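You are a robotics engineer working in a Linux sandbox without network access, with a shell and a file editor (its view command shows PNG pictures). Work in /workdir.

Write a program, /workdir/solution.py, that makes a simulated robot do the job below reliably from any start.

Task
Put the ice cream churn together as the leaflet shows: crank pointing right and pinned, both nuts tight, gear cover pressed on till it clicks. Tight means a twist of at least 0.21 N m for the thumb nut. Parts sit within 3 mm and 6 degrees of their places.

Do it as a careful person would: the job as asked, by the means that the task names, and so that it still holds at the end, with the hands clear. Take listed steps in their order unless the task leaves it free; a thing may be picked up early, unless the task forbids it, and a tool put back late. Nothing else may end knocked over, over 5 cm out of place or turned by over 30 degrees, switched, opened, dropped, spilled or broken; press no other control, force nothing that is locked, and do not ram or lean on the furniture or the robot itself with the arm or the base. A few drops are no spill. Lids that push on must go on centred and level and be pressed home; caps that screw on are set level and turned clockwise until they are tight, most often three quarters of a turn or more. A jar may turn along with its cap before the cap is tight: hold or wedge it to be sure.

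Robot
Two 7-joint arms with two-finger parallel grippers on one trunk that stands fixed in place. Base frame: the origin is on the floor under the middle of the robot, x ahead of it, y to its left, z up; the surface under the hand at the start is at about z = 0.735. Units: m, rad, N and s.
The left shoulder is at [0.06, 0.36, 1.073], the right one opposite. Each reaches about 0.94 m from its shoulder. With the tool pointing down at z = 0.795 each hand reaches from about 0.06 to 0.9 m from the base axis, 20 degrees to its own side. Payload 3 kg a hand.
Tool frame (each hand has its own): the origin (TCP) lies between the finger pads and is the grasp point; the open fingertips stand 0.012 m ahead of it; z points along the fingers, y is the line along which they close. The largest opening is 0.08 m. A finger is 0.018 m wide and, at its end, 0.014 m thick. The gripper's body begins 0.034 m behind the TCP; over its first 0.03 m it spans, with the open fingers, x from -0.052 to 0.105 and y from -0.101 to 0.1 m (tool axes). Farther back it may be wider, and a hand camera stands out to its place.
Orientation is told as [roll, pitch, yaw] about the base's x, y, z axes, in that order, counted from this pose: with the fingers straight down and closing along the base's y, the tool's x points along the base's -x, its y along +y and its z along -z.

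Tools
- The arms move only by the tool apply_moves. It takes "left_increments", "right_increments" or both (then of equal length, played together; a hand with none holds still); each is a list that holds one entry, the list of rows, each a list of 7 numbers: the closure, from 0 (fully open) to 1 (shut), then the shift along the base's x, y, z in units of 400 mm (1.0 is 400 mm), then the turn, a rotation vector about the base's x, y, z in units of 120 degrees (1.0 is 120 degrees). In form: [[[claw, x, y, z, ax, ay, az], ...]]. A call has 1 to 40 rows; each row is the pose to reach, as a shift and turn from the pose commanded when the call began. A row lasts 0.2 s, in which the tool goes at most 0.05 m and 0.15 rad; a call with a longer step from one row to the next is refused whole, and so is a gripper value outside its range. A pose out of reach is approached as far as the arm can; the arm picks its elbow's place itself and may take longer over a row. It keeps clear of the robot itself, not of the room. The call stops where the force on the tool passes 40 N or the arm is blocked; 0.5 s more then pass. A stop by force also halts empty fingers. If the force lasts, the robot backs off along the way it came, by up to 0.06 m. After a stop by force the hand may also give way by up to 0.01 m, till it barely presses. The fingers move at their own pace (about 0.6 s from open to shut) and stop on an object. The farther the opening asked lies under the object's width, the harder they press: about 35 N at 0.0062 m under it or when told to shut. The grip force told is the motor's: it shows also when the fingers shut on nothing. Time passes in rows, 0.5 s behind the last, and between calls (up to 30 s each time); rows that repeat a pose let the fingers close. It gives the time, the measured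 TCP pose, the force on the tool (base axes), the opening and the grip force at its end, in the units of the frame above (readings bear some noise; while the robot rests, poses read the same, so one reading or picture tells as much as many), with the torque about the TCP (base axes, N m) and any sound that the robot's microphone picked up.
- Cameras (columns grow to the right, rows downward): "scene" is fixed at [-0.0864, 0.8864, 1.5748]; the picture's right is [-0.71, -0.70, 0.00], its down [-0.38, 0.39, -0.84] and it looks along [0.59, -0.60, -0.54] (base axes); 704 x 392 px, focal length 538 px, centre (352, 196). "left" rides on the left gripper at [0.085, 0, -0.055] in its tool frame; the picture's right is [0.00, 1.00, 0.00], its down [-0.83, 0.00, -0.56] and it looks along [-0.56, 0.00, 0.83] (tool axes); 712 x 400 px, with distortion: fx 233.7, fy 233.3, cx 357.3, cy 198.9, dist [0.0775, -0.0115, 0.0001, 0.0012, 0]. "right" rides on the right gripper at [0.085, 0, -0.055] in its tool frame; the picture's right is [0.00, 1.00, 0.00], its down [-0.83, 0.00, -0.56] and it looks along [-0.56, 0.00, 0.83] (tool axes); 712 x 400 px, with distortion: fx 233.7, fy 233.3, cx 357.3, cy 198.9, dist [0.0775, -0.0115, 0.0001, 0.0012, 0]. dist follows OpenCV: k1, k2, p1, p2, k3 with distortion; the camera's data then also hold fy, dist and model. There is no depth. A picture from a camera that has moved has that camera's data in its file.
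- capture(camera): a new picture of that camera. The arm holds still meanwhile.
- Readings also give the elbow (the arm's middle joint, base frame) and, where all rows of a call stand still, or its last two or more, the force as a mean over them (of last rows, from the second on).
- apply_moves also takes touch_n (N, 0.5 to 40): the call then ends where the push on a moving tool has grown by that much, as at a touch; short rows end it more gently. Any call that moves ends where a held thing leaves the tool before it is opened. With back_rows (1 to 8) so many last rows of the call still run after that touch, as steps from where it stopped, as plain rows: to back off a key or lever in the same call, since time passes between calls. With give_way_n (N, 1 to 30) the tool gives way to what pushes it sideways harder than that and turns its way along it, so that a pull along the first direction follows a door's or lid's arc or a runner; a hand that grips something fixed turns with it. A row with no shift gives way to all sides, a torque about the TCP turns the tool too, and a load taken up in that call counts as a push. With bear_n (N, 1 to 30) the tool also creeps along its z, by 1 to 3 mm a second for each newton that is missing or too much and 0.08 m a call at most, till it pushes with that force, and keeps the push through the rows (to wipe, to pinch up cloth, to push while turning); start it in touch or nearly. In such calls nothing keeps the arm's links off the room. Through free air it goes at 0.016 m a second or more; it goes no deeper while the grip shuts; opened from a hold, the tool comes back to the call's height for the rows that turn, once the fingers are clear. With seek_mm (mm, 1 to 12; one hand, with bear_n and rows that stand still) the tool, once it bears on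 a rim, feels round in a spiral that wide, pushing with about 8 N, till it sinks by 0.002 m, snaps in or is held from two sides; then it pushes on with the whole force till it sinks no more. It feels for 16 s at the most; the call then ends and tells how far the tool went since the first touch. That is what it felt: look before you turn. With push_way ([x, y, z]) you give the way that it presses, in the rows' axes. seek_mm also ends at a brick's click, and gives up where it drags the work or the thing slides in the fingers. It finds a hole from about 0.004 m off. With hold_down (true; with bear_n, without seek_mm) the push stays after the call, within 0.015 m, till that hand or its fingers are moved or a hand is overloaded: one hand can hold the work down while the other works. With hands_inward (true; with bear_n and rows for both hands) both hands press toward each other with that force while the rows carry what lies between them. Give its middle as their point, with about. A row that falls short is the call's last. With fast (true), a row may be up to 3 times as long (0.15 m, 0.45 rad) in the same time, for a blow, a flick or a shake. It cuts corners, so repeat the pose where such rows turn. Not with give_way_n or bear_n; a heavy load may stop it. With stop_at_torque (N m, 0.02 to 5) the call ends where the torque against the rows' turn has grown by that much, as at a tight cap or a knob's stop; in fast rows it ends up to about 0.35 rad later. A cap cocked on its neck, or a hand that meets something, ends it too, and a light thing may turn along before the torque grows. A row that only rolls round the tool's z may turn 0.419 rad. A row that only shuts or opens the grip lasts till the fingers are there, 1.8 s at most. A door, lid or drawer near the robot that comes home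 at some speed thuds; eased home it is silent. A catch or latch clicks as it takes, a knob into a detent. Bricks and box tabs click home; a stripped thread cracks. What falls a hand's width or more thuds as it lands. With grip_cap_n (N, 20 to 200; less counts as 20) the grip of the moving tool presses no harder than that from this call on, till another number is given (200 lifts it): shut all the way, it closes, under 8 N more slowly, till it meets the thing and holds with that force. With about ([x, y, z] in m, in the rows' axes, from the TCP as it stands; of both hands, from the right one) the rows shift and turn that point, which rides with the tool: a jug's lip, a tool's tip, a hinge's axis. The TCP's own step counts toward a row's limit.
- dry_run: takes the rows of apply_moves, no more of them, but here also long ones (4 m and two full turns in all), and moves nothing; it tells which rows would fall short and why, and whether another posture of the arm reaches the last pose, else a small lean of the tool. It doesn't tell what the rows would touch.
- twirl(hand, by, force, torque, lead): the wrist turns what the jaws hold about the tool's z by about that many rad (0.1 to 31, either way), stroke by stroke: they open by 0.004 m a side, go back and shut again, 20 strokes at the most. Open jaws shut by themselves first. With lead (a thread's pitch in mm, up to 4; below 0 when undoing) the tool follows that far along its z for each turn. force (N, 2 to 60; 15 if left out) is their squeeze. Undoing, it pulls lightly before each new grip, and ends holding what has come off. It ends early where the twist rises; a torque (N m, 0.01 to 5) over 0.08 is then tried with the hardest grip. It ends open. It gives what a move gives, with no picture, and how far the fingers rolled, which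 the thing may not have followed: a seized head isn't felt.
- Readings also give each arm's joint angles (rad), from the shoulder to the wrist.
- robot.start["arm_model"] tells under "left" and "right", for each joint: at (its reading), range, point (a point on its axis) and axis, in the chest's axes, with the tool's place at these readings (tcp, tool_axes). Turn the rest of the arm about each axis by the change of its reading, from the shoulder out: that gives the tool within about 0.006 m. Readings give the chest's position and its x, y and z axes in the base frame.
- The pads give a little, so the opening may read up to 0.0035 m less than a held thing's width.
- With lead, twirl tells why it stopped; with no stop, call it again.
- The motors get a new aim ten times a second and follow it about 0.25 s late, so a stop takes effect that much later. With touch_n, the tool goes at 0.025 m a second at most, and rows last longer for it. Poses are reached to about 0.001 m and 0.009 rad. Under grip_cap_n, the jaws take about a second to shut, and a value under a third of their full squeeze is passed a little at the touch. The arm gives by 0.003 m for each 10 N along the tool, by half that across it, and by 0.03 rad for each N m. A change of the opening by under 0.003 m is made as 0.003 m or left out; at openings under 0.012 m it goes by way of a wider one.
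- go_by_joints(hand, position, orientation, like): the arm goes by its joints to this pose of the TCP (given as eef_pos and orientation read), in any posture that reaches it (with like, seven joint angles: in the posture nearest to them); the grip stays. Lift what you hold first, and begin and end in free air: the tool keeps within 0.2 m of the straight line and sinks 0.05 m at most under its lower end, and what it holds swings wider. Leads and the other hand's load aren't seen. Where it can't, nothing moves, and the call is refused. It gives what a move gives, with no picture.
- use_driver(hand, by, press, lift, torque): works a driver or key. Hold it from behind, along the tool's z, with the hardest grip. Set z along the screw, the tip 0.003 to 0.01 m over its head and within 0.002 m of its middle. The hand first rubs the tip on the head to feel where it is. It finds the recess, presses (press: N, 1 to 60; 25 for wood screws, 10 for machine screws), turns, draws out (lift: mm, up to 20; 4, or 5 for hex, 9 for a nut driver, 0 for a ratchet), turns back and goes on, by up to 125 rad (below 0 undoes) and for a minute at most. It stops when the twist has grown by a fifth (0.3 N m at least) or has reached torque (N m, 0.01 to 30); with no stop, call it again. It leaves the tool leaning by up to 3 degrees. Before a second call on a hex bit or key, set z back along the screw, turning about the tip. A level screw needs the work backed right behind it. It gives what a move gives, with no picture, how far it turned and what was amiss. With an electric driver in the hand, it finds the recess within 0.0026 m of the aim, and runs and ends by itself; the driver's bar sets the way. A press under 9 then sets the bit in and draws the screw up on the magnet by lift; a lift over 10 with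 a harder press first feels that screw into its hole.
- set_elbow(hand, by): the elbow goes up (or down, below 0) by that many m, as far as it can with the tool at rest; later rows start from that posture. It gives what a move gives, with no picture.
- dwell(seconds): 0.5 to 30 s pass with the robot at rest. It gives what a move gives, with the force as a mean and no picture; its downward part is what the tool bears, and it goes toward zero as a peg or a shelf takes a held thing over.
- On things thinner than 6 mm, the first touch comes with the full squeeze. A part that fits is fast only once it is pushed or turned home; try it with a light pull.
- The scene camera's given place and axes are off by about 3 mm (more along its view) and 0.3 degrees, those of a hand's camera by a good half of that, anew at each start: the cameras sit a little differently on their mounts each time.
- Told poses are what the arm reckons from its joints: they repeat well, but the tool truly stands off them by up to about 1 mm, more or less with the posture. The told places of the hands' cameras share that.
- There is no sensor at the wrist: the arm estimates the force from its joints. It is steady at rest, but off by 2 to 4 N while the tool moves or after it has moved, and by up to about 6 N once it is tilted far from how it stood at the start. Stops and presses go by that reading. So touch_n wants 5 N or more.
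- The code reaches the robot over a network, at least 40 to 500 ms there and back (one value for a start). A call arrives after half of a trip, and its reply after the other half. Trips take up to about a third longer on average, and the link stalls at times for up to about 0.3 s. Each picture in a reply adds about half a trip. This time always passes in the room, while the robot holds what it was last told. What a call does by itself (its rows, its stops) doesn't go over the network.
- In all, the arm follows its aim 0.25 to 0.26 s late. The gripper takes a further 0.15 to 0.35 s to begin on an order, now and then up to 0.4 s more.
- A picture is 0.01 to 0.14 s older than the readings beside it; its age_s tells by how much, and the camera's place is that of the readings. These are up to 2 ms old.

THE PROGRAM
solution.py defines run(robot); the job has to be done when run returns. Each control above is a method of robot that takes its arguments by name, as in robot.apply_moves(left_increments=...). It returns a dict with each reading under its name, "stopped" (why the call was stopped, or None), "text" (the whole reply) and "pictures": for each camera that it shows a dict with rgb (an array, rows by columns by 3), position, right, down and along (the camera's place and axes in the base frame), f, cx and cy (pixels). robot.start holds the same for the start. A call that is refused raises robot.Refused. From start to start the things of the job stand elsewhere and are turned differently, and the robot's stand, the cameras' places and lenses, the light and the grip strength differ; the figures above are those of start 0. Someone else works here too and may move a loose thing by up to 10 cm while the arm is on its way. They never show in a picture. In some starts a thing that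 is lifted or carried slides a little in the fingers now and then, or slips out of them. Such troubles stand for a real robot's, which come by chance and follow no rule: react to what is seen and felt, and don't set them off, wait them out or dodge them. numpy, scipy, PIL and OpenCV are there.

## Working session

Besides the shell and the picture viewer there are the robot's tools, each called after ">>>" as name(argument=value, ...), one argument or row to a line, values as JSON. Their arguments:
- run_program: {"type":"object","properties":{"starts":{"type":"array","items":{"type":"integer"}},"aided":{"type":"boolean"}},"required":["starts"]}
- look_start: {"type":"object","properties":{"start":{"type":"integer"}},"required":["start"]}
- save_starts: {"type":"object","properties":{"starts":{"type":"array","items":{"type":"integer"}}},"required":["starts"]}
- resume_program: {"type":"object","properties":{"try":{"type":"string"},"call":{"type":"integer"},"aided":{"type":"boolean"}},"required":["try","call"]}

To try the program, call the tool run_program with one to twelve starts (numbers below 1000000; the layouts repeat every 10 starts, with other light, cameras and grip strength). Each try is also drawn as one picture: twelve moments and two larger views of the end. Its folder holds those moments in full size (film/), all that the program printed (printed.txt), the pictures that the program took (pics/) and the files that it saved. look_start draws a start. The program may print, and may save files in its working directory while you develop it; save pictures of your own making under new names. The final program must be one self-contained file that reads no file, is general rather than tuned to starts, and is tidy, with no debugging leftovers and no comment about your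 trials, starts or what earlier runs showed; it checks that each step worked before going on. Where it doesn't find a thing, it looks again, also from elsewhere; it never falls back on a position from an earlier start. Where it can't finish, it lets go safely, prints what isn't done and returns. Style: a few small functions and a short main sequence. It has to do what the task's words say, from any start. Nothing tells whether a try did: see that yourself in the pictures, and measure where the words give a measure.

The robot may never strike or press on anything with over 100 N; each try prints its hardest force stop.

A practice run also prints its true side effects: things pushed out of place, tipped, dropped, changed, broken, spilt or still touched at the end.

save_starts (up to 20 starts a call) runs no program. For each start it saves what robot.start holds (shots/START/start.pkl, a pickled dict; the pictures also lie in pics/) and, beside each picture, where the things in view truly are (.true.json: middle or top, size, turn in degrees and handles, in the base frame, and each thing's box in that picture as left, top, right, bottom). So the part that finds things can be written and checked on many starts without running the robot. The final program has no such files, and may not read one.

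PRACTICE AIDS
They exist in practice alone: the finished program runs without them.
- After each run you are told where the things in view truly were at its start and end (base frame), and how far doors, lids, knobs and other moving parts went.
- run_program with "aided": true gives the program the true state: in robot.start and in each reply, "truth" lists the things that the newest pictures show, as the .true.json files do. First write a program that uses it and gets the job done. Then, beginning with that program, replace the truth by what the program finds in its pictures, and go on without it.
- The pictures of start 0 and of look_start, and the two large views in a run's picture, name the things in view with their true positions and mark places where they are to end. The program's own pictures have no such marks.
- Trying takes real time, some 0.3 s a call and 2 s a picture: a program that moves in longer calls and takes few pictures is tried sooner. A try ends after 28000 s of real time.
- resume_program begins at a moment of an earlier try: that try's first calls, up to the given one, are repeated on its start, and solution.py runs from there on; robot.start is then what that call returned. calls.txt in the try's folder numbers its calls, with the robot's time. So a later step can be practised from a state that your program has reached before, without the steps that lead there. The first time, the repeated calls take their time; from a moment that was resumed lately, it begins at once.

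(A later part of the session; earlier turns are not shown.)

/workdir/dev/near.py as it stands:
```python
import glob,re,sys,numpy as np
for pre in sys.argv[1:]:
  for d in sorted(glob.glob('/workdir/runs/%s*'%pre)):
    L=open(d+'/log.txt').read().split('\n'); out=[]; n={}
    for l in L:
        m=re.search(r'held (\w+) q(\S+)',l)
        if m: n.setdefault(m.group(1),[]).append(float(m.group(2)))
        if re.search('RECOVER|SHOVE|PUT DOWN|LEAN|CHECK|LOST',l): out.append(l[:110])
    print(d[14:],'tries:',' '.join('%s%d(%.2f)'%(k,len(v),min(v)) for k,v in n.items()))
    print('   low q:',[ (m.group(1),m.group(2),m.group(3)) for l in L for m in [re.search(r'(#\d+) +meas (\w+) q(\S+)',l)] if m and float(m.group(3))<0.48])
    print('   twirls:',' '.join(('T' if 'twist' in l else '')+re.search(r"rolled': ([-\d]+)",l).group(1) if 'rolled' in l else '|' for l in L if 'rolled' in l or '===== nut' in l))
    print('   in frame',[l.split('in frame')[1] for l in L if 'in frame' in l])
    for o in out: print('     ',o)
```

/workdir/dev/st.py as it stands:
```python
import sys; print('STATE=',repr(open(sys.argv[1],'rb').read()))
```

```bash
cd /workdir; cat src/e_plan.py src/f_bench.py
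```

```text
# ---------------------------------------------------------------- planning

PICK_GAP, PUT_GAP = 16, 6  # by how much the jaws stand wider than the part
DEPTHS = [(0, 3, 0), (0, 8, 0.2), (5, 8, 3), (-5, 8, 3)]  # the TCP's x and z from the pinch, and what that costs


@cache
def hand_points(width, gap, finger_room, hand_room):
    """Points round the hand and all that its fingers sweep, with that much room beside the fingers and round the rest."""
    tips = fingers(min(80, width + gap)).skin(2.5, finger_room)[0]
    tips = tips[(np.abs(tips[:, 1]) > min(80, width + gap) / 2 + 4) & (tips[:, 2] > -12.1)]
    closed = fingers(width + 3).skin(2.5)[0]
    body, normals = HAND.skin(7, hand_room)
    return np.asfortranarray(np.vstack([tips, closed[closed[:, 2] < 10], body[normals[:, 2] < 0.5]]), np.float32)


@cache
def grips_on(part):
    """The hand's poses on a part that keep clear of it, at any lean and depth; their widths; their costs."""
    found = []
    for (pinch, width, cost), lean, flip, (x, z, more) in product(part.pinches, range(-180, 180, 6), (0, 180), DEPTHS):
        G = pinch @ pose(pitch=lean) @ pose(x, 0, z, flip)
        hits, grazes = (part.shape.meets(moved(G, hand_points(width, PICK_GAP, room, 3))) for room in (0, 2))
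        if not hits:
            found.append((G, width, cost + more + 4 * grazes))
    return [np.array(column) for column in zip(*found)]


class Relief:
    """The heights of things over the table, on a grid of 2 mm."""

    def __init__(self, bodies):
        self.top = np.full(700 * 900, TABLE + 0.5, np.float32)
        for shape, T in bodies:
            np.maximum.at(self.top, *self.cells(T, shape.cloud))

    @staticmethod
    def cells(T, points):
        x, y, z = T[:3, :3].astype(np.float32) @ points.T + T[:3, 3:].astype(np.float32)
        return (x / 2).astype(np.int32) * 900 + (y / 2 + 450).astype(np.int32), z

    def clear(self, T, points):
        cells, heights = self.cells(T, points)
        return (heights >= self.top.take(cells, mode='clip')).all()

    def tallest(self, T, points):
        """The greatest height over or under the points."""
        return self.top.take(self.cells(T, points)[0], mode='clip').max() - TABLE

    def risk(self, H, width, gap):
        """What it costs to lower a hand to this pose: nothing with room to spare, infinite if it would hit."""
        poses = [H, above(H, 40)] if abs(H[2, 1]) > 0.1 else [H]
        for cost, rooms in ((np.inf, (0, 4)), (2, (2, 8)), (0.7, (4, 14))):
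            if not all(self.clear(T, hand_points(width, gap, *rooms)) for T in poses):
                return cost
        return 0


@dataclass
class Plan:
    arm: Arm
    grip: np.ndarray  # the hand's pose on the part
    width: float      # between the fingers
    end: np.ndarray   # the part's pose where it goes
    final: bool       # whether that is its seat


class Planner:
    """Chooses the arm and the grip for a part's next move."""

    def __init__(self, arms, part, obstacles):
        self.arms, self.part, self.relief = arms, part, Relief(obstacles)
        self.grips, self.widths, self.costs = grips_on(part)
        self.picks = self.stances(part.pose @ part.turns(), PICK_GAP)
        if self.relief.tallest(part.pose, part.shape.cloud) > 112:  # it would catch under the churn
            self.picks += np.inf

    def stances(self, places, gap):
        """The costs of holding the part at these poses, by place, arm and grip."""
        hands = places[:, None] @ self.grips
        costs = np.stack([arm.strain(hands) for arm in self.arms], 1) + self.costs / 2
        for place, grip in np.argwhere(np.isfinite(costs).any(axis=1)):
            costs[place, :, grip] += self.relief.risk(hands[place, grip], self.widths[grip], gap)
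        return costs

    def best(self, ends, puts, finals):
        """The cheapest move to one of the ends, of which so many are the seat; None if there is none."""
        total = self.picks.min(axis=0) + puts.min(axis=0)
        arm, grip = np.unravel_index(total.argmin(), total.shape)
        if total[arm, grip] < np.inf:
            turn, end = self.part.turns()[self.picks[:, arm, grip].argmin()], puts[:, arm, grip].argmin()
            return Plan(self.arms[arm], turn @ self.grips[grip], self.widths[grip], ends[end] @ inv(turn), end < finals)

    @cached_property
    def seats(self):
        home, out = (self.part.target(off) @ self.part.turns() for off in (0, np.linalg.norm(self.part.entry)))
        return home, np.maximum(self.stances(home, PUT_GAP), self.stances(out, PUT_GAP))

    def layovers(self, spots):
        """Poses in which the part can be let go at the spots, the costs of that, and of taking it up as it then lies."""
        places = [(T @ pose(yaw=yaw), cost) for T, cost in spots for yaw in range(0, 360, 30)]
        places, costs = (np.array(column) for column in zip(*places))
        ends, puts, picks, halo = [], [], {}, self.part.shape.skin(5, 8)[0]
        for (pitch, roll), tilt in [(rest, 0) for rest in self.part.rests] + [self.part.sway] * bool(self.part.sway):
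            ends.append(places @ self.part.shape.resting(pitch + tilt, roll))
            stances = self.stances(ends[-1], PICK_GAP)
            stances[[self.relief.tallest(T, halo) > 1 for T in ends[-1]]] = np.inf
            puts.append((stances + costs[:, None, None] + bool(pitch) + 2 * bool(tilt), picks.setdefault((pitch, roll), stances)))
        return np.concatenate(ends), *np.concatenate(puts, axis=1)

    def aside(self, spots):
        return self.best(*self.layovers(spots)[:2], 0) if spots else None

    def direct(self):
        return self.best(*self.seats, len(self.seats[0]))

    def roundabout(self, spots):
        """The first of up to four moves that take the part to its seat by way of the table."""
        if not spots or self.picks.min() == np.inf:
            return None
        (seats, mounts), (ends, puts, picks) = self.seats, self.layovers(spots)
        onward = mounts.min(axis=0)
        for _ in range(3):
            via = puts + 4 + (picks + onward).min(axis=(1, 2), keepdims=True)
            onward = np.minimum(onward, via.min(axis=0))
        return self.best(np.concatenate([seats, ends]), np.concatenate([mounts, via]), len(seats))


def outline(bodies):
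    return np.vstack([moved(T, shape.cloud[::5])[:, :2] for shape, T in bodies])


def gaps(bodies, spots):
    """How far each of the spots is from the nearest of the bodies, seen from above."""
    return cKDTree(outline(bodies)).query(spots)[0]


def crowding(obstacles, part, spots):
    """The room that a part has at each of the spots, and what it costs to have it there."""
    rooms = gaps(obstacles, spots) - (part.shape.high - part.shape.low).max() / 2
    return rooms, (90 - rooms).clip(0) / 25 + (np.abs(spots[:, 0] - 735) - 60).clip(0) / 75


def free_spots(obstacles, part):
    """A few places on the table with room round them, each with its cost."""
    spots, found = np.array(list(product(range(600, 851, 25), range(-400, 551, 25)))), []
    rooms, costs = crowding(obstacles, part, spots)
    costs += np.linalg.norm(spots - part.middle[:2], axis=1) / 300
    for i in np.argsort(costs):
        if rooms[i] > 15 and len(found) < 5 and all(np.linalg.norm(spots[i] - T[:2, 3]) > 80 for T, _ in found):
            found.append((pose(*spots[i], TABLE), costs[i]))
    return found


def open_ways(obstacles, part):
    """The shifts along the table that take a part past its neighbours, each with the cost of where it ends."""
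    points = moved(part.pose, part.shape.cloud[::9])
    near = cKDTree(np.vstack([moved(T, shape.cloud) for shape, T in obstacles]))
    for heading, length in product(range(0, 360, 15), (35, 70)):
        shift = length * pose(yaw=heading)[:3, 0]
        touching = [np.isfinite(near.query(points + share * shift, distance_upper_bound=4)[0]).sum() for share in (0, 0.3, 0.6, 1)]
        if max(touching) == touching[0] and (points + shift)[:, 0].min() > NEAR + 25:
            yield shift, crowding(obstacles, part, (part.middle + shift)[None, :2])[1][0]


def pushes(arms, obstacles, part):
    """Ways to push a part along the table with shut fingers: the cost, the arm, the hand's start and the shift."""
    relief, own, shut = Relief(obstacles), Relief([part.body]), hand_points(0, 0, 2, 8)
    middle, width = moved(part.pose, part.shape.cloud).mean(axis=0), part.shape.size
    for (shift, cost), yaw, lean in product(open_ways(obstacles, part), range(0, 360, 30), (0, -20, 20, -45, 45)):
        for aside in (0, -0.12, 0.12, -0.25, 0.25):
            H = pose(*(middle + aside * width * np.cross(UP, unit(shift)))[:2], 0, yaw, lean)
            H[2, 3] = TABLE + 2.5 - (shut @ H[2, :3]).min()
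            steps = (pose(*-back * unit(shift)) @ H for back in range(0, 150, 5))
            start = next((T for T in steps if own.clear(T, shut)), H)
            path = np.array([pose(*share * shift) @ start for share in (0, 0.3, 0.7, 1.1)])
            if start is not H and not own.clear(path[1], shut) and all(relief.clear(T, shut) for T in path):
                for arm in arms:
                    yield cost + 4 * abs(aside) + apart(start, H)[0] / 50 + arm.strain(path).max() / 4, arm, start, shift


def tugs(arms, obstacles, tub, goal):
    """Ways to slide the tub to a goal by its rim or an ear: the cost, the arm, the grip and its width."""
    relief, shift = Relief(obstacles), goal[:2, 3] - tub.pose[:2, 3]
    turn = np.radians(yaw_of(goal) - yaw_of(tub.pose))
    holds = [(pose(yaw=a) @ pose(82, 0, 108), 14) for a in range(0, 360, 5)] + [(pose(0, y, 133), 58) for y in (97, -97)]
    for arm, (hold, width), flip in product(arms, holds, (90, -90)):
        grip = hold @ pose(yaw=flip)
        lever = (tub.pose @ grip)[:2, 3] - tub.pose[:2, 3]
        twist = abs(lever[0] * shift[1] - lever[1] * shift[0] - 60 ** 2 * turn) - 0.2 * lever @ shift  # the grip takes little
        cost = arm.strain(tub.pose @ grip) + arm.strain(goal @ grip) + relief.risk(tub.pose @ grip, width, PICK_GAP)
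        if cost < np.inf:
            yield twist / 200 + cost, arm, grip, width


# ---------------------------------------------------------------- what stands where

class Bench:
    def __init__(self):
        self.parts, self.leaflet, self.holder = churn(), Part('leaflet', LEAFLET), Part('holder', HOLDER, 0)
        self.tub, self.dasher, self.pin = self.parts[0], self.parts[2], self.parts[-1]

    def bodies(self, *but):
        known = [p for p in [*self.parts, self.holder] if not (self.tub if p.mounted else p).lost]
        return [p.body for p in known if p not in but]

    def obstacles(self, *but):
        """What the hands keep clear of: the churn too while it is lost."""
        more = [self.leaflet] * (not self.leaflet.lost) + self.whole(self.tub) * self.tub.lost
        return self.bodies(*but) + [p.body for p in more if p.local is not None]

    def whole(self, part):
        """A part with all that is mounted on it."""
        return [part] + [p for p in self.parts if p.mounted and part is self.tub]

    def loose(self):
        return [p for p in self.parts if not p.base and not p.lost]

    def missing(self):
        return sorted((p for p in self.parts if p.lost), key=lambda p: -p.shape.size)

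    def movable(self):
        """What may be set aside; the pin stays in its holder, as it can't stand alone."""
        return [p for p in self.loose() if p is not self.tub and not (p is self.pin and p.pose[2, 2] > 0.9)]

    def prefer_upright(self, part):
        """Lets a like part that stands go first."""
        for twin in self.loose():
            if twin.shape is part.shape and twin.pose[2, 2] > part.pose[2, 2] + 0.1:
                part.local, part.figure, twin.local, twin.figure = twin.local, twin.figure, part.local, part.figure

    def bounds(self, part, rest, near):
        """The lowest and the highest x, y and yaw at which a part is looked for."""
        turn = {TUB: 100, LEAFLET: 45}.get(part.shape, 360)
        if part is self.pin and rest == UPRIGHT and not self.holder.lost:
            return [(*self.holder.pose[:2, 3] + off, 0) for off in (-2, 2)]
        if near is None:
            return (NEAR, RIGHT, -turn), (FAR, LEFT, turn)
        return (*near[:2] - 40, -turn), (*near[:2] + 40, turn)

    def find(self, part, views, near=None):
        """Searches the table, or the place round a point, for a part in the ways in which it may lie."""
        part.lost, found = True, []
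        others, least = self.bodies(), 0.05 if part is self.tub else 0.25  # what is in the tub hides its colours
        masks = [view.open_pixels(others) for view in views]

        def weigh(figure, place):
            part.pose, wide = figure.at(place), 1.5 + figure.radius / 25
            motion, quality = fit([p.body for p in self.whole(part)], views, pose(*place[:2], TABLE),
                                  (wide, wide, 0, 0, 0, 4), others)
            place = figure.place(motion @ part.pose)
            score = figure.score(place[None], views, masks)[0][0]
            if quality > 0.36 and score > least:
                found.append((quality + score, figure, place))

        for rest in {UPRIGHT, *part.rests * part.tumbled}:
            figure = Figure(part.shape, part.period, *rest)
            places = figure.search(views, masks, *self.bounds(part, rest, near))
            for place in places[figure.score(places, views, masks)[0] > least - 0.03]:
                weigh(figure, place)
        if found:
            _, figure, place = max(found, key=itemgetter(0))
            for turn in (-18, -9, 9, 18) * bool(figure.period):
                weigh(figure, place + (0, 0, turn))
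            _, part.figure, place = max(found, key=itemgetter(0))
            part.pose, part.lost = part.figure.at(place), False
            if part is self.pin and self.holder.lost:
                self.holder.pose, self.holder.lost = part.pose, False

    def check(self, view):
        """Marks the loose parts as lost that the view shows to be gone from their places; tells whether any are."""
        loose = self.loose()
        for part in loose:
            things = self.whole(part)
            others = self.bodies(*things)
            score, shown = part.figure.score(part.figure.place(part.pose)[None], [view], [view.open_pixels(others)])
            if shown > 0.4 and score < 0.15:
                if fit([p.body for p in things], [view], part.pose, (1, 1, 0, 0, 0, 0), others)[1] < 0.35:
                    part.lose()
        return any(part.lost for part in loose)

    def measure(self, part, views, spread):
        """Refines a part's pose, within a spread along and about the room's axes; tells how well its edges fit."""
        motion, quality = fit([part.body], views, pose(*part.middle), spread, self.bodies(part))
        part.pose = motion @ part.pose
        return quality

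    def measure_lean(self, part, views):
        """Lets a part lean on something where the views show that to fit clearly better."""
        flat, leaning = (fit([part.body], views, pose(*part.middle), spread, self.bodies(part))
                         for spread in ((1, 1, 0, 0, 0, 2), (2, 2, 3, 7, 7, 3)))
        leans = leaning[1] > flat[1] + 0.1 and leaning[0][2, 2] < np.cos(np.radians(4))
        part.pose = (leaning if leans else flat)[0] @ part.pose

    def measure_bore(self, gear, view):
        """Turns the gear by whole teeth till its square bore lies as the view shows."""
        top = gear.pose @ pose(z=26)
        gear.pose = max((gear.pose @ pose(yaw=22.5 * i) for i in (0, 1, -1, 2)),
                        key=lambda T: fit([(GEAR, T)], [view], top, (0.3, 0.3, 0, 0, 0, 1), within=7)[1])

    def measure_churn(self, view, part):
        """Refines where the tub and all that is on it stand, from the edges near a part's seat."""
        built, centre = self.whole(self.tub), pose(*part.target()[:3, 3])
        motion, quality = fit([p.body for p in built], [view], centre, (2, 2, 0.6, 0, 0, 1), self.bodies(*built),
                              max(60, 15 + part.shape.size))
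        if quality < 0.3:
            self.tub.lose()
            raise Setback('the churn is not where it was')
        self.tub.pose = self.tub.figure.at(self.tub.figure.place(motion @ self.tub.pose))

    def measure_held(self, part, view):
        """Follows a held part that has slid or swung a little between the fingers; tells how well its edges fit."""
        swing = min(1, part.shape.size / 120) ** 2 * np.array([1, 3.5, 2.5])  # small parts hardly swing
        still, slid = (fit([part.body], [view], part.base.pose, spread, self.bodies(part))
                       for spread in ((0.4, 0.2, 0.4, 0, 0.3, 0.3), (1.2, 0.4, 3, *swing)))
        motion, quality = slid if slid[1] > still[1] + 0.08 else still
        part.pose = motion @ part.pose
        return quality
```

```bash
cd /workdir; python3 dev/near.py 043 | cut -c1-220 | head -90
```

```text
ctx7: dislodge (pull tub by ear) works on robot (039_start7).
ctx7: lying pack stood up OK (040_start18); grazing grips cost +4.
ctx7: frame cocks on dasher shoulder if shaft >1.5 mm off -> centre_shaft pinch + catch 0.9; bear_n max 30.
043_start20 tries: can1(0.67) dasher1(0.77) lid1(0.66) pack2(0.60) frame1(0.56) nut2(0.64) gear1(0.56) cover1(0.45) crank1(0.57) pin1(0.53)
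   low q: [('#342', 'pin', '0.47'), ('#345', 'pin', '0.41')]
   twirls: | 19 19 15 T6 | 17 17 T8
   in frame [' (0.1 0.1 0.0 -0.0 -0.4 -0.0)']
      #274 RECOVER the gear is not where it was
043_start21 tries: can1(0.64) dasher1(0.71) lid1(0.59) pack2(0.56) frame5(0.61) nut2(0.53) gear1(0.67) cover1(0.43) crank1(0.54) pin1(0.56)
   low q: []
   twirls: | 19 19 T5 | 17 17 T3
   in frame [' (-0.2 1.1 -0.8 0.1 -1.4 -0.3)']
      #59 CHECK lost ['dasher']
      #59 RECOVER something has been moved
      #319 RECOVER the gear is not where it was
043_start23 tries: can1(0.68) dasher1(0.74) lid1(0.63) pack2(0.58) frame1(0.63) nut2(0.63) gear1(0.59) cover1(0.45) crank1(0.47) pin1(0.55)
   low q: []
   twirls: | 19 19 15 19 | 17 17 17 14
   in frame [' (-0.0 0.8 -0.1 -0.1 -1.1 0.0)']
      #20 PUT DOWN nut (675.0 550.0 750.0) tilt 0
043_start24 tries: can1(0.58) dasher1(0.67) lid1(0.57) pack2(0.55) frame1(0.72) nut2(0.53) gear1(0.72) cover1(0.42) crank1(0.56) pin1(0.62)
   low q: []
   twirls: | 19 19 T5 | 17 17 T9
   in frame [' (0.1 0.7 -0.4 0.4 -0.6 -0.2)']
043_start26 tries: can1(0.57) dasher1(0.63) lid1(0.51) pack2(0.55) frame1(0.67) nut2(0.56) gear1(0.67) cover1(0.58) crank1(0.50) pin1(0.71)
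   low q: []
   twirls: | 19 19 T6 | 17 17 T3
   in frame [' (0.1 -0.0 -0.2 0.0 -0.7 0.1)']
      #84 RECOVER the lid is not in the grip
      #302 RECOVER the gear is not where it was
043_start27 tries: can1(0.62) dasher1(0.69) lid1(0.61) pack2(0.56) frame1(0.69) nut2(0.60) gear1(0.65) cover1(0.53) crank1(0.54) pin1(0.67)
   low q: [('#331', 'cover', '0.47')]
   twirls: | 19 19 T11 | 17 17 T6
   in frame [' (0.1 0.4 -0.6 -0.2 -0.4 -0.2)']
      #20 PUT DOWN nut (600.0 225.0 750.0) tilt 0
```

```bash
cd /workdir; cat dev/mk.sh; ls dev; cat dev/devlayer.py 2>/dev/null | head -150; ls runs/043_start23 | head -30
```

```text
#!/bin/bash
cd /workdir; cat src/*.py dev/aid.py - > solution.py
aid.py
base0.py
base1.py
bundle.py
c1.py
cal.py
camtools.py
drop.py
ed.py
exp.py
f1.py
h1.py
h2.py
h3.py
ls.py
lv.py
map.py
mc.py
mcl.py
mk.sh
mont.py
near.py
off.py
p1.py
p2.py
res.sh
shapes0.py
shots.py
slips.py
st.py
sum.py
sv.py
t1.py
t2.py
t3.py
t4.py
t5.py
t6.py
t7.py
t8.py
tail.sh
tr.py
vt.py
x1.py
calls.txt
film
film.png
log.txt
pics
printed.txt
solution.py
state_0.pkl
state_10.pkl
state_104.pkl
state_125.pkl
state_147.pkl
state_170.pkl
state_209.pkl
state_257.pkl
state_302.pkl
state_322.pkl
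state_343.pkl
state_364.pkl
state_39.pkl
state_51.pkl
state_60.pkl
state_82.pkl
views.pkl
```

```bash
cd /workdir; cat dev/aid.py; cat dev/res.sh; grep -n -i "twirl" runs/043_start23/log.txt | cut -c1-260; grep -n -i "twirl" runs/043_start20/log.txt | cut -c1-260; tail -40 runs/044_start23/solution.py
```

```text
# ---- dev logging (never in the final file)
import pickle, time, traceback, warnings
warnings.filterwarnings('ignore')
np.set_printoptions(precision=1, suppress=True, linewidth=220)
NAMES={'churn tub':'tub','cream can':'can','churn dasher':'dasher','can lid':'lid','freezer pack':'pack','gear frame':'frame','drive gear':'gear','churn crank':'crank','crank pin':'pin','thumb nut':'nut','gear cover':'cover'}
LOG=open('log.txt','w',buffering=1); LAST={}; G={}
def L(*a): print('#%d'%(G['robot']._n-1+BASE),*a,file=LOG)
BASE=0
def nums(T): return np.r_[T[:3,3],Rotation.from_matrix(T[:3,:3]).as_euler('xyz',degrees=True)[::-1]]
def f(v): return '('+' '.join('%.1f'%x for x in v)+')'
def tilt(T): return np.degrees(np.arccos(np.clip(T[2,2],-1,1)))
def vs(part):
    ts=[t for t in LAST.get('truth',[]) if NAMES.get(t['name'])==part.name]
    if not ts: return ''
    c=part.middle; t=min(ts,key=lambda t:np.linalg.norm(np.array(t['centre'])*1000-c))
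    return 'true-est %s yaw %.0f tilt %s/%.0f'%(f(np.array(t['centre'])*1000-c),wrap(t['yaw']+90-yaw_of(part.pose),part.period) if part.period and t['tilt']<30 else 0,t['tilt'],tilt(part.pose))
def hook(cls,name,after=None,before=None):
    old=getattr(cls,name)
    def new(s,*a,**k):
        b=before(s,*a,**k) if before else None
        r=old(s,*a,**k)
        if after: after(s,r,b,*a,**k)
        return r
    setattr(cls,name,new)
def _read(s,r,b,reply):
    G['robot']=s.robot
    x={k:reply[k] for k in reply if k not in ('text','truth','pictures','stopped','t','arm_model','taken') and not k.startswith(('left_','right_','chest','stop')) and 'joints allow' not in k}
    if x or reply.get('stopped'): L('   ',s.side[0],f(nums(s.pose)),'F',f(reply[s.side+'_ft_force']),'w%.1f'%s.width,(reply.get('stopped') or '').split('): ')[-1].replace('the force on the tool changed by as much as was asked','TOUCH;').split(';')[0][:45],x or '')
hook(Arm,'read',_read)
def look(s):
    r=s.robot.capture(camera=s.side); LAST.clear(); LAST.update(r); a=s.aim; s.locate(r['pictures'][s.side]); d=s.pose[:3,3]-a[:3,3]
    if np.linalg.norm(d)>2.5: L('  OFFSET',f(d))
    v=View(r['pictures'][s.side], s.fix, s.green, [(fingers(round(s.width) - 2), s.pose @ pose(z=-1))])
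    G.setdefault('views',[]).append((G['robot']._n-1+BASE,s.side,s.pose,s.fix,s.green,s.width,r.get('truth'),[(p.name,p.pose if p.local is not None else None,p.lost,type(p.base).__name__) for p in G['job'].bench.parts]))
    return v
Arm.look=look
pre=lambda s,p,*a,**k: p.pose if p.local is not None else None
hook(Bench,'find',lambda s,r,b,p,v,near=None:L('find',p.name,'wide' if near is None else 'near','LOST' if p.lost else f(p.middle)+' yaw %.0f tilt %.0f '%(yaw_of(p.pose),tilt(p.pose))+(vs(p) if near is not None or p.name=='tub' else '')) if p.lost or b is not None else 0,pre)
hook(Bench,'measure',lambda s,r,b,p,v,sp:L('  meas',p.name,'q%.2f'%r,'d',f(nums(inv(b)@p.pose)[:4]),vs(p)),pre)
hook(Bench,'measure_lean',lambda s,r,b,p,v:L('  LEAN',p.name,f(nums(inv(b)@p.pose)),vs(p)) if abs(tilt(b)-tilt(p.pose))+abs(b[2,3]-p.pose[2,3])>0.01 else 0,pre)
hook(Bench,'measure_held',lambda s,r,b,p,v:L('  held',p.name,'q%.2f'%r,'d',f(nums(inv(p.base.pose)@p.pose@inv(b)@p.base.pose)),vs(p)),pre)
hook(Bench,'measure_churn',lambda s,r,b,*a:L('  churn d',f(nums(inv(b)@s.tub.pose)[[0,1,3]]),vs(s.tub).split(' tilt')[0]),lambda s,*a:s.tub.pose)
hook(Bench,'check',lambda s,r,b,v:L('CHECK lost',[p.name for p in s.parts if p.lost]) if r else 0)
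hook(Job,'take',lambda s,r,b,p,plan:L('  took w%.1f'%plan.arm.width),lambda s,p,plan:L('take',p.name,plan.arm.side,f(nums(p.pose@plan.grip)),'->',f(nums(plan.end@plan.grip)),'cpu %.0f'%time.process_time()))
hook(Job,'put_down',None,lambda s,p,T:L('PUT DOWN',p.name,f(T[:3,3]),'tilt %.0f'%tilt(T)))
hook(Job,'shove',None,lambda s,p:L('SHOVE',p.name,f(p.middle)))
hook(Job,'pull',lambda s,r,b,g:L('PULLED',f(nums(b)),'goal',f(nums(g[0])),[(a.side,f(nums(a.pose))) for a in s.arms if a.pose[0,3]>500]),lambda s,g:s.bench.tub.pose)
hook(Arm,'set_jaws',lambda s,r,b,o:L('   pinch w%.1f'%s.width,f(nums(s.pose)),'F',f(s.force),vs(G['job'].bench.dasher)) if o==0 and s.width<9 else 0)
hook(Job,'insert',lambda s,r,b,p,t:L('  in',p.name,f(nums(inv(p.target()@t)@p.pose))))
hook(Arm,'bear',lambda s,r,b,w,n,**k:L('  BEAR',n,'moved',f(s.pose[:3,3]-b[:3,3])) if np.linalg.norm(s.pose[:3,3]-b[:3,3])>1.5 else 0,lambda s,*a,**k:s.pose)
hook(Arm,'untwist',None,lambda s:L('UNTWIST',s.side,f(s.joints)))
def _rec(s):
    m=traceback.format_exc().strip().split('\n')[-1].split('Setback: ')[-1][:110]; L('RECOVER',m); k=(G.get('part'),m); G[k]=G.get(k,0)+1
    if G[k]>=G.get('limit',4): pickle.dump(G.get('views'),open('views.pkl','wb')); raise SystemExit('dev stop: '+m)
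hook(Job,'recover',None,_rec)
def save(job,part):
    G['job']=job; B=job.bench; things=B.parts+[B.leaflet,B.holder]; n=G['robot']._n-1+BASE
    tip=lambda p:next((t for t in [(0,0),*p.rests] if p.figure is Figure(p.shape,p.period,*t)),None) if p.figure else None
    pickle.dump((n,B.parts.index(part),[(p.local,p.mounted,p.lost,tip(p),p.tumbled) for p in things],[(a.fix,a.aim,a.opening,a.green,a.bias) for a in job.arms]),open(f'state_{n}.pkl','wb'))
    pickle.dump(G.get('views'),open('views.pkl','wb'))
def start(job,part): G['part']=part; G['job']=job; L('=====',part.name,'t=%.0f'%max(a.reply['t'] for a in job.arms),'cpu %.0f'%time.process_time())
hook(Job,'achieve',None,start)
hook(Job,'survey',lambda s,r,b:save(s,G['part']),lambda s:save(s,G['part']))
hook(Job,'park',lambda s,r,b:pickle.dump(G.get('views'),open('views.pkl','wb')))
def restore(robot,STATE):
    global BASE
    cal=Arm.calibrate; Arm.calibrate=lambda s,p:0
    class Q: start=dict(robot.start,pictures={'left':0,'right':0}); _n=1
    G['robot']=Q; job=Job(Q); Arm.calibrate=cal; B=job.bench
    BASE,i,ps,ar=pickle.loads(STATE); G['job']=job; G['robot']=robot; BASE+=1-robot._n; G['part']=B.parts[i]
    for p,(T,m,lost,tip,tu) in zip(B.parts+[B.leaflet,B.holder],ps): p.local,p.base,p.lost,p.figure,p.tumbled=T,p.parent if m else None,lost,tip and Figure(p.shape,p.period,*tip),tu
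    for a,(fx,aim,o,g,bias) in zip(job.arms,ar): a.robot,a.fix,a.aim,a.pose,a.opening,a.green,a.bias=robot,fx,aim,aim,o,g,bias
    return job,i
def go_on(robot,STATE,last=99):
    job,i=restore(robot,STATE)
    for part in job.bench.parts[i:last]:
        if not job.achieve(part): print('Not done',part.name); break
    job.park()
#!/bin/bash
# res.sh STATEFILE < run code
cd /workdir; (python3 dev/st.py $1; cat -) | dev/mk.sh
def save(job,part):
    G['job']=job; B=job.bench; things=B.parts+[B.leaflet,B.holder]; n=G['robot']._n-1+BASE
    tip=lambda p:next((t for t in [(0,0),*p.rests] if p.figure is Figure(p.shape,p.period,*t)),None) if p.figure else None
    pickle.dump((n,B.parts.index(part),[(p.local,p.mounted,p.lost,tip(p),p.tumbled) for p in things],[(a.fix,a.aim,a.opening,a.green,a.bias) for a in job.arms]),open(f'state_{n}.pkl','wb'))
    pickle.dump(G.get('views'),open('views.pkl','wb'))
def start(job,part): G['part']=part; G['job']=job; L('=====',part.name,'t=%.0f'%max(a.reply['t'] for a in job.arms),'cpu %.0f'%time.process_time())
hook(Job,'achieve',None,start)
hook(Job,'survey',lambda s,r,b:save(s,G['part']),lambda s:save(s,G['part']))
hook(Job,'park',lambda s,r,b:pickle.dump(G.get('views'),open('views.pkl','wb')))
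def restore(robot,STATE):
    global BASE
    cal=Arm.calibrate; Arm.calibrate=lambda s,p:0
    class Q: start=dict(robot.start,pictures={'left':0,'right':0}); _n=1
    G['robot']=Q; job=Job(Q); Arm.calibrate=cal; B=job.bench
    BASE,i,ps,ar=pickle.loads(STATE); G['job']=job; G['robot']=robot; BASE+=1-robot._n; G['part']=B.parts[i]
    for p,(T,m,lost,tip,tu) in zip(B.parts+[B.leaflet,B.holder],ps): p.local,p.base,p.lost,p.figure,p.tumbled=T,p.parent if m else None,lost,tip and Figure(p.shape,p.period,*tip),tu
    for a,(fx,aim,o,g,bias) in zip(job.arms,ar): a.robot,a.fix,a.aim,a.pose,a.opening,a.green,a.bias=robot,fx,aim,aim,o,g,bias
    return job,i
def go_on(robot,STATE,last=99):
    job,i=restore(robot,STATE)
    for part in job.bench.parts[i:last]:
        if not job.achieve(part): print('Not done',part.name); break
    job.park()
STATE= b'\x80\x04\x95G\r\x00\x00\x00\x00\x00\x00(M.\x01K\t]\x94((\x8c\x16numpy._core.multiarray\x94\x8c\x0c_reconstruct\x94\x93\x94\x8c\x05numpy\x94\x8c\x07ndarray\x94\x93\x94K\x00\x85\x94C\x01b\x94\x87\x94R\x94(K\x01K\x04K\x04\x86\x94h\x04\x8c\x05dtype\x94\x93\x94\x8c\x02f8\x94\x89\x88\x87\x94R\x94(K\x03\x8c\x01<\x94NNNJ\xff\xff\xff\xffJ\xff\xff\xff\xffK\x00t\x94b\x89C\x80]\'\xf6a\x81\xed\xef?\xc9\x12T\xe7B1\xb1?\x00\x00\x00\x00\x00\x00\x00\x00\xab\xe8&\xa5\xf4\xc9\x86@\xc9\x12T\xe7B1\xb1\xbf]\'\xf6a\x81\xed\xef?\x00\x00\x00\x00\x00\x00\x00\x00\xcc\x14\x02\xb0\xc4CT@\x00\x00\x00\x00\x00\x00\x00\x00\x00\x00\x00\x00\x00\x00\x00\x00\x00\x00\x00\x00\x00\x00\xf0?\x10]\x8d\xc2\x13\xf8\x86@\x00\x00\x00\x00\x00\x00\x00\x00\x00\x00\x00\x00\x00\x00\x00\x00\x00\x00\x00\x00\x00\x00\x00\x00\x00\x00\x00\x00\x00\x00\xf0?\x94t\x94b\x89\x89K\x00K\x00\x86\x94\x88t\x94(h\x03h\x06K\x00\x85\x94h\x08\x87\x94R\x94(K\x01K\x04K\x04\x86\x94h\x10\x89C\x80\x00\x00\x00\x00\x00\x00\xf0?`\x84\x90\x9e\xb7VE<\x00\x00\x00\x00\x00\x00\x00\x00\x00\xd0\xff\xf4\x8e\xb8\xd5\xbf`\x84\x90\x9e\xb7VE<\x00\x00\x00\x00\x00\x00\xf0?\x00\x00\x00\x00\x00\x00\x00\x00\x80\xb0\xdd\x97\xf4\xc2\xf5?\x00\x00\x00\x00\x00\x00\x00\x00\x00\x00\x00\x00\x00\x00\x00\x00\x00\x00\x00\x00\x00\x00\xf0?\x00\x00\x00\x00\x00\x00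,@\x00\x00\x00\x00\x00\x00\x00\x00\x00\x00\x00\x00\x00\x00\x00\x00\x00\x00\x00\x00\x00\x00\x00\x00\x00\x00\x00\x00\x00\x00\xf0?\x94t\x94b\x88\x89h\x15\x89t\x94(h\x03h\x06K\x00\x85\x94h\x08\x87\x94R\x94(K\x01K\x04K\x04\x86\x94h\x10\x89C\x80\x00\x00\x00\x00\x00\x00\xf0?h8\xed\xe7k`T\xbc\x00\x00\x00\x00\x00\x00\x00\x00\x00\xd0\xff\xf4\x8e\xb8\xd5?\xf5\xb6\xd1\x01i\x7f^<\x00\x00\x00\x00\x00\x00\xf0?\x00\x00\x00\x00\x00\x00\x00\x00@\xb0\xdd\x97\xf4\xc2\xf5\xbf\x00\x00\x00\x00\x00\x00\x00\x00\x00\x00\x00\x00\x00\x00\x00\x00\x00\x00\x00\x00\x00\x00\xf0?\x80\x87\xaeF\xe1\t\x10@\x00\x00\x00\x00\x00\x00\x00\x00\x00\x00\x00\x00\x00\x00\x00\x00\x00\x00\x00\x00\x00\x00\x00\x00\x00\x00\x00\x00\x00\x00\xf0?\x94t\x94b\x88\x89h\x15\x89t\x94(h\x03h\x06K\x00\x85\x94h\x08\x87\x94R\x94(K\x01K\x04K\x04\x86\x94h\x10\x89C\x80\x01\x00\x00\x00\x00\x00\xf0?\xc0Vz\xde\xe0\x198<\x00\x00\x00\x00\x00\x00\x00\x00\x00\xe0\n\x7fb\xa4\xd1\xbf\xba\xc9\xe9\n\x04XJ<\xff\xff\xff\xff\xff\xff\xef?\x00\x00\x00\x00\x00\x00\x00\x00\x00"\x86\x1aaO\xde?\x00\x00\x00\x00\x00\x00\x00\x00\x00\x00\x00\x00\x00\x00\x00\x00\x00\x00\x00\x00\x00\x00\xf0?\x00\x00\x00\x00\x00\xc0V@\x00\x00\x00\x00\x00\x00\x00\x00\x00\x00\x00\x00\x00\x00\x00\x00\x00\x00\x00\x00\x00\x00\x00\x00\x00\x00\x00\x00\x00\x00\xf0?\x94t\x94b\x88\x89h\x15\x89t\x94(h\x03h\x06K\x00\x85\x94h\x08\x87\x94R\x94(K\x01K\x04K\x04\x86\x94h\x10\x89C\x80J\xd5b3\x97\xff\xef?.\xbeN,[y\x84?\x00\x00\x00\x00\x00\x00\x00\x00p\x8c\x18Yy\xd5M@1\xbeN,[y\x84\xbfK\xd5b3\x97\xff\xef?\x00\x00\x00\x00\x00\x00\x00\x00\x00\x8c\xb0M\xea\x06\xec\xbf\x00\x00\x00\x00\x00\x00\x00\x00\x00\x00\x00\x00\x00\x00\x00\x00\x00\x00\x00\x00\x00\x00\xf0?\x00\x00\x00\x00\x00\x00,@\x00\x00\x00\x00\x00\x00\x00\x00\x00\x00\x00\x00\x00\x00\x00\x00\x00\x00\x00\x00\x00\x00\x00\x00\x00\x00\x00\x00\x00\x00\xf0?\x94t\x94b\x88\x89h\x15\x89t\x94(h\x03h\x06K\x00\x85\x94h\x08\x87\x94R\x94(K\x01K\x04K\x04\x86\x94h\x10\x89C\x80\xaf}\xd6\x9b\xfe\xff\xef\xbf\xba\xbes"L\xdfR?\x00\x00\x00\x00\x00\x00\x00\x00@I<\x95SrM\xc0\xb2\xbes"L\xdfR\xbf\xaf}\xd6\x9b\xfe\xff\xef\xbf\x00\x00\x00\x00\x00\x00\x00\x00\x00\xcb\xaab\xd8h\xec\xbf\x00\x00\x00\x00\x00\x00\x00\x00\x00\x00\x00\x00\x00\x00\x00\x00\xff\xff\xff\xff\xff\xff\xef?@\x00\x00\x00\x00\x00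,@\x00\x00\x00\x00\x00\x00\x00\x00\x00\x00\x00\x00\x00\x00\x00\x00\x00\x00\x00\x00\x00\x00\x00\x00\x00\x00\x00\x00\x00\x00\xf0?\x94t\x94b\x88\x89h\x15\x89t\x94(h\x03h\x06K\x00\x85\x94h\x08\x87\x94R\x94(K\x01K\x04K\x04\x86\x94h\x10\x89C\x80\xfa\xac?\x82\xfc\xff\xef?\xe5+g\x03J\xe5]?\x00\x00\x00\x00\x00\x00\x00\x00\x00\xcc\x83M\x84\xd7\xe3\xbf\xca+g\x03J\xe5]\xbf\xfa\xac?\x82\xfc\xff\xef?\x00\x00\x00\x00\x00\x00\x00\x00\x00\xf4\xce3\xb8,\xe8?\x00\x00\x00\x00\x00\x00\x00\x00\x00\x00\x00\x00\x00\x00\x00\x00\xff\xff\xff\xff\xff\xff\xef?\x00\x00\x00\x00\x00\x00`@\x00\x00\x00\x00\x00\x00\x00\x00\x00\x00\x00\x00\x00\x00\x00\x00\x00\x00\x00\x00\x00\x00\x00\x00\x00\x00\x00\x00\x00\x00\xf0?\x94t\x94b\x88\x89h\x15\x89t\x94(h\x03h\x06K\x00\x85\x94h\x08\x87\x94R\x94(K\x01K\x04K\x04\x86\x94h\x10\x89C\x80\xff\xff\xff\xff\xff\xff\xef?\xe1\xc2\xe2H\x1b\xbd]<\x00\x00\x00\x00\x00\x00\x00\x00\x00\x00V\xdd;0\x87\xbf\x80\x9e\xaa\xf7\x9b\xeeI\xbc\x00\x00\x00\x00\x00\x00\xf0?\x00\x00\x00\x00\x00\x00\x00\x00\xfc1\xc1^f8X@\x00\x00\x00\x00\x00\x00\x00\x00\x00\x00\x00\x00\x00\x00\x00\x00\x00\x00\x00\x00\x00\x00\xf0?\x80.6i \xdb\x1c@\x00\x00\x00\x00\x00\x00\x00\x00\x00\x00\x00\x00\x00\x00\x00\x00\x00\x00\x00\x00\x00\x00\x00\x00\x00\x00\x00\x00\x00\x00\xf0?\x94t\x94b\x88\x89h\x15\x89t\x94(h\x03h\x06K\x00\x85\x94h\x08\x87\x94R\x94(K\x01K\x04K\x04\x86\x94h\x10\x89C\x80\x00\x00\x00\x00\x00\x00\xf0?\xc8Y\x9e\x1a&\x87D\xbc\x00\x00\x00\x00\x00\x00\x00\x00\x00\xc0\xa5[\xfe\xf1\xa7?\xec\x8a\xce\xe8\x88\xe6X<\x00\x00\x00\x00\x00\x00\xf0?\x00\x00\x00\x00\x00\x00\x00\x00Z53x\xd5DX\xc0\x00\x00\x00\x00\x00\x00\x00\x00\x00\x00\x00\x00\x00\x00\x00\x00\x00\x00\x00\x00\x00\x00\xf0?\x00C\x11\xddy\x0b\x1c@\x00\x00\x00\x00\x00\x00\x00\x00\x00\x00\x00\x00\x00\x00\x00\x00\x00\x00\x00\x00\x00\x00\x00\x00\x00\x00\x00\x00\x00\x00\xf0?\x94t\x94b\x88\x89h\x15\x88t\x94(h\x03h\x06K\x00\x85\x94h\x08\x87\x94R\x94(K\x01K\x04K\x04\x86\x94h\x10\x89C\x80*\x89\xd5\xed\xbbf\xcc?\xc8\xa0\xe7\xdd\xcb3\xef?\x00\x00\x00\x00\x00\x00\x00\x00N8\xbcf\x8f\x16\x86@\xc8\xa0\xe7\xdd\xcb3\xef\xbf*\x89\xd5\xed\xbbf\xcc?\x00\x00\x00\x00\x00\x00\x00\x00\xb9i\x1aQ\x92ep\xc0\x00\x00\x00\x00\x00\x00\x00\x00\x00\x00\x00\x00\x00\x00\x00\x00\x00\x00\x00\x00\x00\x00\xf0?\xffc9\xa4\xb2\xf8\x86@\x00\x00\x00\x00\x00\x00\x00\x00\x00\x00\x00\x00\x00\x00\x00\x00\x00\x00\x00\x00\x00\x00\x00\x00\x00\x00\x00\x00\x00\x00\xf0?\x94t\x94b\x89\x89h\x15\x89t\x94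(h\x03h\x06K\x00\x85\x94h\x08\x87\x94R\x94(K\x01K\x04K\x04\x86\x94h\x10\x89C\x80)\x1e\xd3\xed"B\xd7?\x0c\x12[\xec\xe6\xcf\xed\xbf\x00\x00\x00\x00\x00\x00\x00\x00/\x8e\x8b:\xcf\xbd\x82@\x0c\x12[\xec\xe6\xcf\xed?)\x1e\xd3\xed"B\xd7?\x00\x00\x00\x00\x00\x00\x00\x00\xe9\xe6\xccI\xfdYk\xc0\x00\x00\x00\x00\x00\x00\x00\x00\x00\x00\x00\x00\x00\x00\x00\x00\x00\x00\x00\x00\x00\x00\xf0?\r\x00\x00\x00\x00\xf8\x86@\x00\x00\x00\x00\x00\x00\x00\x00\x00\x00\x00\x00\x00\x00\x00\x00\x00\x00\x00\x00\x00\x00\x00\x00\x00\x00\x00\x00\x00\x00\xf0?\x94t\x94b\x89\x89h\x15\x89t\x94(h\x03h\x06K\x00\x85\x94h\x08\x87\x94R\x94(K\x01K\x04K\x04\x86\x94h\x10\x89C\x80a\xea\xf0\x8f\x916\xee?6v\xb0|C\x16\xd5?\x00\x00\x00\x00\x00\x00\x00\x00*\x11\xca~\xe1\xda\x87@6v\xb0|C\x16\xd5\xbfa\xea\xf0\x8f\x916\xee?\x00\x00\x00\x00\x00\x00\x00\x00\x14k\xb8\x0e\x92y\\\xc0\x00\x00\x00\x00\x00\x00\x00\x00\x00\x00\x00\x00\x00\x00\x00\x00\x00\x00\x00\x00\x00\x00\xf0?33333[\x87@\x00\x00\x00\x00\x00\x00\x00\x00\x00\x00\x00\x00\x00\x00\x00\x00\x00\x00\x00\x00\x00\x00\x00\x00\x00\x00\x00\x00\x00\x00\xf0?\x94t\x94b\x89\x89h\x15\x89t\x94(h\x03h\x06K\x00\x85\x94h\x08\x87\x94R\x94(K\x01K\x04K\x04\x86\x94h\x10\x89C\x80\x15\tc\xa7\x1b\xf8\xe8?\xa8e<-u\x03\xe4?\x00\x00\x00\x00\x00\x00\x00\x00\xa8i\x066\'\x90\x83@\xa8e<-u\x03\xe4\xbf\x15\tc\xa7\x1b\xf8\xe8?\x00\x00\x00\x00\x00\x00\x00\x00\xac\xf1\xc2-\xc1\x02P\xc0\x00\x00\x00\x00\x00\x00\x00\x00\x00\x00\x00\x00\x00\x00\x00\x00\xff\xff\xff\xff\xff\xff\xef?\x00\x00\x00\x00\x00\xf8\x86@\x00\x00\x00\x00\x00\x00\x00\x00\x00\x00\x00\x00\x00\x00\x00\x00\x00\x00\x00\x00\x00\x00\x00\x00\x00\x00\x00\x00\x00\x00\xf0?\x94t\x94b\x89\x89h\x15\x89t\x94(h\x03h\x06K\x00\x85\x94h\x08\x87\x94R\x94(K\x01K\x04K\x04\x86\x94h\x10\x89C\x80:\xb6"i\xfc\xff\xef?\xbe\xbc\xebA\x11P^?\x00\x00\x00\x00\x00\x00\x00\x00\x1eHbz\xac\x8f\x8f@\xbe\xbc\xebA\x11P^\xbf:\xb6"i\xfc\xff\xef?\x00\x00\x00\x00\x00\x00\x00\x00\xabf\xf5J5\x1aE@\x00\x00\x00\x00\x00\x00\x00\x00\x00\x00\x00\x00\x00\x00\x00\x00\x00\x00\x00\x00\x00\x00\xf0?\x83\xd1\x8a\x8bC\xff\x86@\x00\x00\x00\x00\x00\x00\x00\x00\x00\x00\x00\x00\x00\x00\x00\x00\x00\x00\x00\x00\x00\x00\x00\x00\x00\x00\x00\x00\x00\x00\xf0?\x94t\x94b\x89\x89h\x15\x89t\x94(hf\x89\x89N\x89t\x94e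]\x94((h\x03h\x06K\x00\x85\x94h\x08\x87\x94R\x94(K\x01K\x04K\x04\x86\x94h\x10\x89C\x80\x00\x00\x00\x00\x00\x00\xf0?C\x07\xe9\x0chY%<\x9c\x07\xe6\xf9\xe9\xbf\x1b<\x00awTL\x01\xe9?\xa5\xb2t[*A0<\xff\xff\xff\xff\xff\xff\xef?\x00\x93\xc59\xcb\xceb\xbc\x00\xa0]\xeb)\x95\xe9?\x90K\xf5\xb0\xf7\xa2\x17\xbcte\x96\x8b[\xc3\x93<\x00\x00\x00\x00\x00\x00\xf0?\x00\x90\x83\xc0\xe7\xf9\xe7?\x00\x00\x00\x00\x00\x00\x00\x00\x00\x00\x00\x00\x00\x00\x00\x00\x00\x00\x00\x00\x00\x00\x00\x00\x00\x00\x00\x00\x00\x00\xf0?\x94t\x94bh\x03h\x06K\x00\x85\x94h\x08\x87\x94R\x94(K\x01K\x04K\x04\x86\x94h\x10\x89C\x80\x00\x00\x00\x00\x00\x00\xf0?9\x9dR\xa2F\xdf\xa1<\x00\x00\x00\x00\x00\x00\x00\x00\x00\x00\x00\x00\x00`}@9\x9dR\xa2F\xdf\xa1\xbc\x00\x00\x00\x00\x00\x00\xf0?\x00\x00\x00\x00\x00\x00\x00\x80\x00\x00\x00\x00\x00\x00y@\x00\x00\x00\x00\x00\x00\x00\x80\x00\x00\x00\x00\x00\x00\x00\x00\x00\x00\x00\x00\x00\x00\xf0?\x00\x00\x00\x00\x00\x90\x90@\x00\x00\x00\x00\x00\x00\x00\x00\x00\x00\x00\x00\x00\x00\x00\x00\x00\x00\x00\x00\x00\x00\x00\x00\x00\x00\x00\x00\x00\x00\xf0?\x94t\x94bh\x01\x8c\x06scalar\x94\x93\x94h\x10C\x0833333s@@\x94\x86\x94R\x94h\x03h\x06K\x00\x85\x94h\x08\x87\x94R\x94(K\x01K\x03\x85\x94h\x10\x89C\x18\x00\x00\x00\x00\x14\x94\xc1\xbf\x00\x00\x00\x00\xa0\x0c\xcc\xbf\xcd\xcc\xcc\xacY+\x15@\x94t\x94bh\x03h\x06K\x00\x85\x94h\x08\x87\x94R\x94(K\x01K\x03\x85\x94h\x10\x89C\x18\x00\x00\xc1\xc8\x1f\x1d\xac\xbf\xc0\xec\x0f\x89$\x05\xce?\x00\x80\x1e\x96\xe8\x11\x9e?\x94t\x94bt\x94(h\x03h\x06K\x00\x85\x94h\x08\x87\x94R\x94(K\x01K\x04K\x04\x86\x94h\x10\x89C\x80\x00\x00\x00\x00\x00\x00\xf0?8\x07g0\xe6\xac\x16\xbc`^\x1f\x1e\xeb\x1b\x17\xbc\x00\xc8\xf81\x89P\xec?1Ss\x19\xccM(\xbc\xff\xff\xff\xff\xff\xff\xef?\xde/\xe0O\xc3\x91\xb7<\x00\x80\xe54\xf5M\xab?\xbc+d1Z\x92\x1d\xbct\xf2+\r\\\x0f\xb9<\xfc\xff\xff\xff\xff\xff\xef?\x00\xc8\xcdD4\xaa\xde?\x00\x00\x00\x00\x00\x00\x00\x00\x00\x00\x00\x00\x00\x00\x00\x00\x00\x00\x00\x00\x00\x00\x00\x00\x00\x00\x00\x00\x00\x00\xf0?\x94t\x94bh\x03h\x06K\x00\x85\x94h\x08\x87\x94R\x94(K\x01K\x04K\x04\x86\x94h\x10\x89C\x80\xa4\xa2\\5\xd2\xaa\xeb?\xfc\x97\xc0}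 \x14\xe0\xbf\x87\xac\xd0\x8a\x9d\xbb6\xbfJ\xea\x978H\x93\x86@\x1a\xc5\xd2\xbc\x1f\x14\xe0?&\'\xfa\x0b\xd2\xaa\xeb?h{\xc0\xec!\xb1I\xbf|\xd3\xb8+\x03\x7f)\xc0^\x7f\x93.\x8d\xbcF?d\xae`\x1f\x8d\x80@?\\\xa8\xae:\xff\xff\xef?\xe5%G\xd4x\xec\x8c@\x00\x00\x00\x00\x00\x00\x00\x00\x00\x00\x00\x00\x00\x00\x00\x00\x00\x00\x00\x00\x00\x00\x00\x00\x00\x00\x00\x00\x00\x00\xf0?\x94t\x94bh\x81h\x10C\x08\xcd\xcc\xcc\xcc\xcc\xccD@\x94\x86\x94R\x94h\x03h\x06K\x00\x85\x94h\x08\x87\x94R\x94(K\x01K\x03\x85\x94h\x10\x89C\x18\x00\x00\x00\x000D\xc3\xbf\x00\x00\x00\x00\x9e&\xc9\xbf\xcd\xcc\xcc\xecF\xfe\x14@\x94t\x94bh\x03h\x06K\x00\x85\x94h\x08\x87\x94R\x94(K\x01K\x03\x85\x94h\x10\x89C\x18\x00`|0F:\xbc?\xe80\x06o\xb3\xd4\xf0?\x00\x08\x02}H\xb6\xe7\xbf\x94t\x94bt\x94et\x94.'
def run(robot):
    job,i=restore(robot,STATE)
    def yaw(arm,nut):
        arm.look(); ts=[t for t in LAST['truth'] if t['name']=='thumb nut']; t=min(ts,key=lambda t:np.linalg.norm(np.array(t['centre'])*1000-nut.middle)); tub=[u for u in LAST['truth'] if u['name']=='churn tub'][0]
        return t['yaw'],tub['yaw'],t['yaw']-tub['yaw']
    for nut in job.bench.parts[7:9][::-1]:
        arm,H=job.easiest(pose(*nut.pose[:3,3]+17*UP)@nut.turns()); arm.opening=43
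        job.travel(arm,H); arm.go(pose(z=30)@H,8); v=arm.look(); job.bench.measure_churn(v,nut); L('yaw before',yaw(arm,nut))
        H=pose(*nut.pose[:3,3]+17*UP,yaw_of(H)); arm.lower(H)
        for cap in (20,200):
            arm.opening=0; arm.play([arm.aim]*8,grip_cap_n=cap); arm.play([arm.aim]*4)
            L('grip',cap,arm.reply[arm.side+'_grasp_force'],arm.width,'tq',arm.reply[arm.side+'_torque'],yaw(arm,nut))
            for k in range(7):
                G_=arm.aim@pose(yaw=-6); arm.play([G_]*4); L('   hand %.1f'%yaw_of(arm.pose),'tq',arm.reply[arm.side+'_torque'][2],arm.reply['stopped'])
            L('  after',yaw(arm,nut)); arm.set_jaws(43); arm.go(H,4); L('  open tq',arm.reply[arm.side+'_torque'][2],yaw(arm,nut))
        arm.rise(30,8)
```

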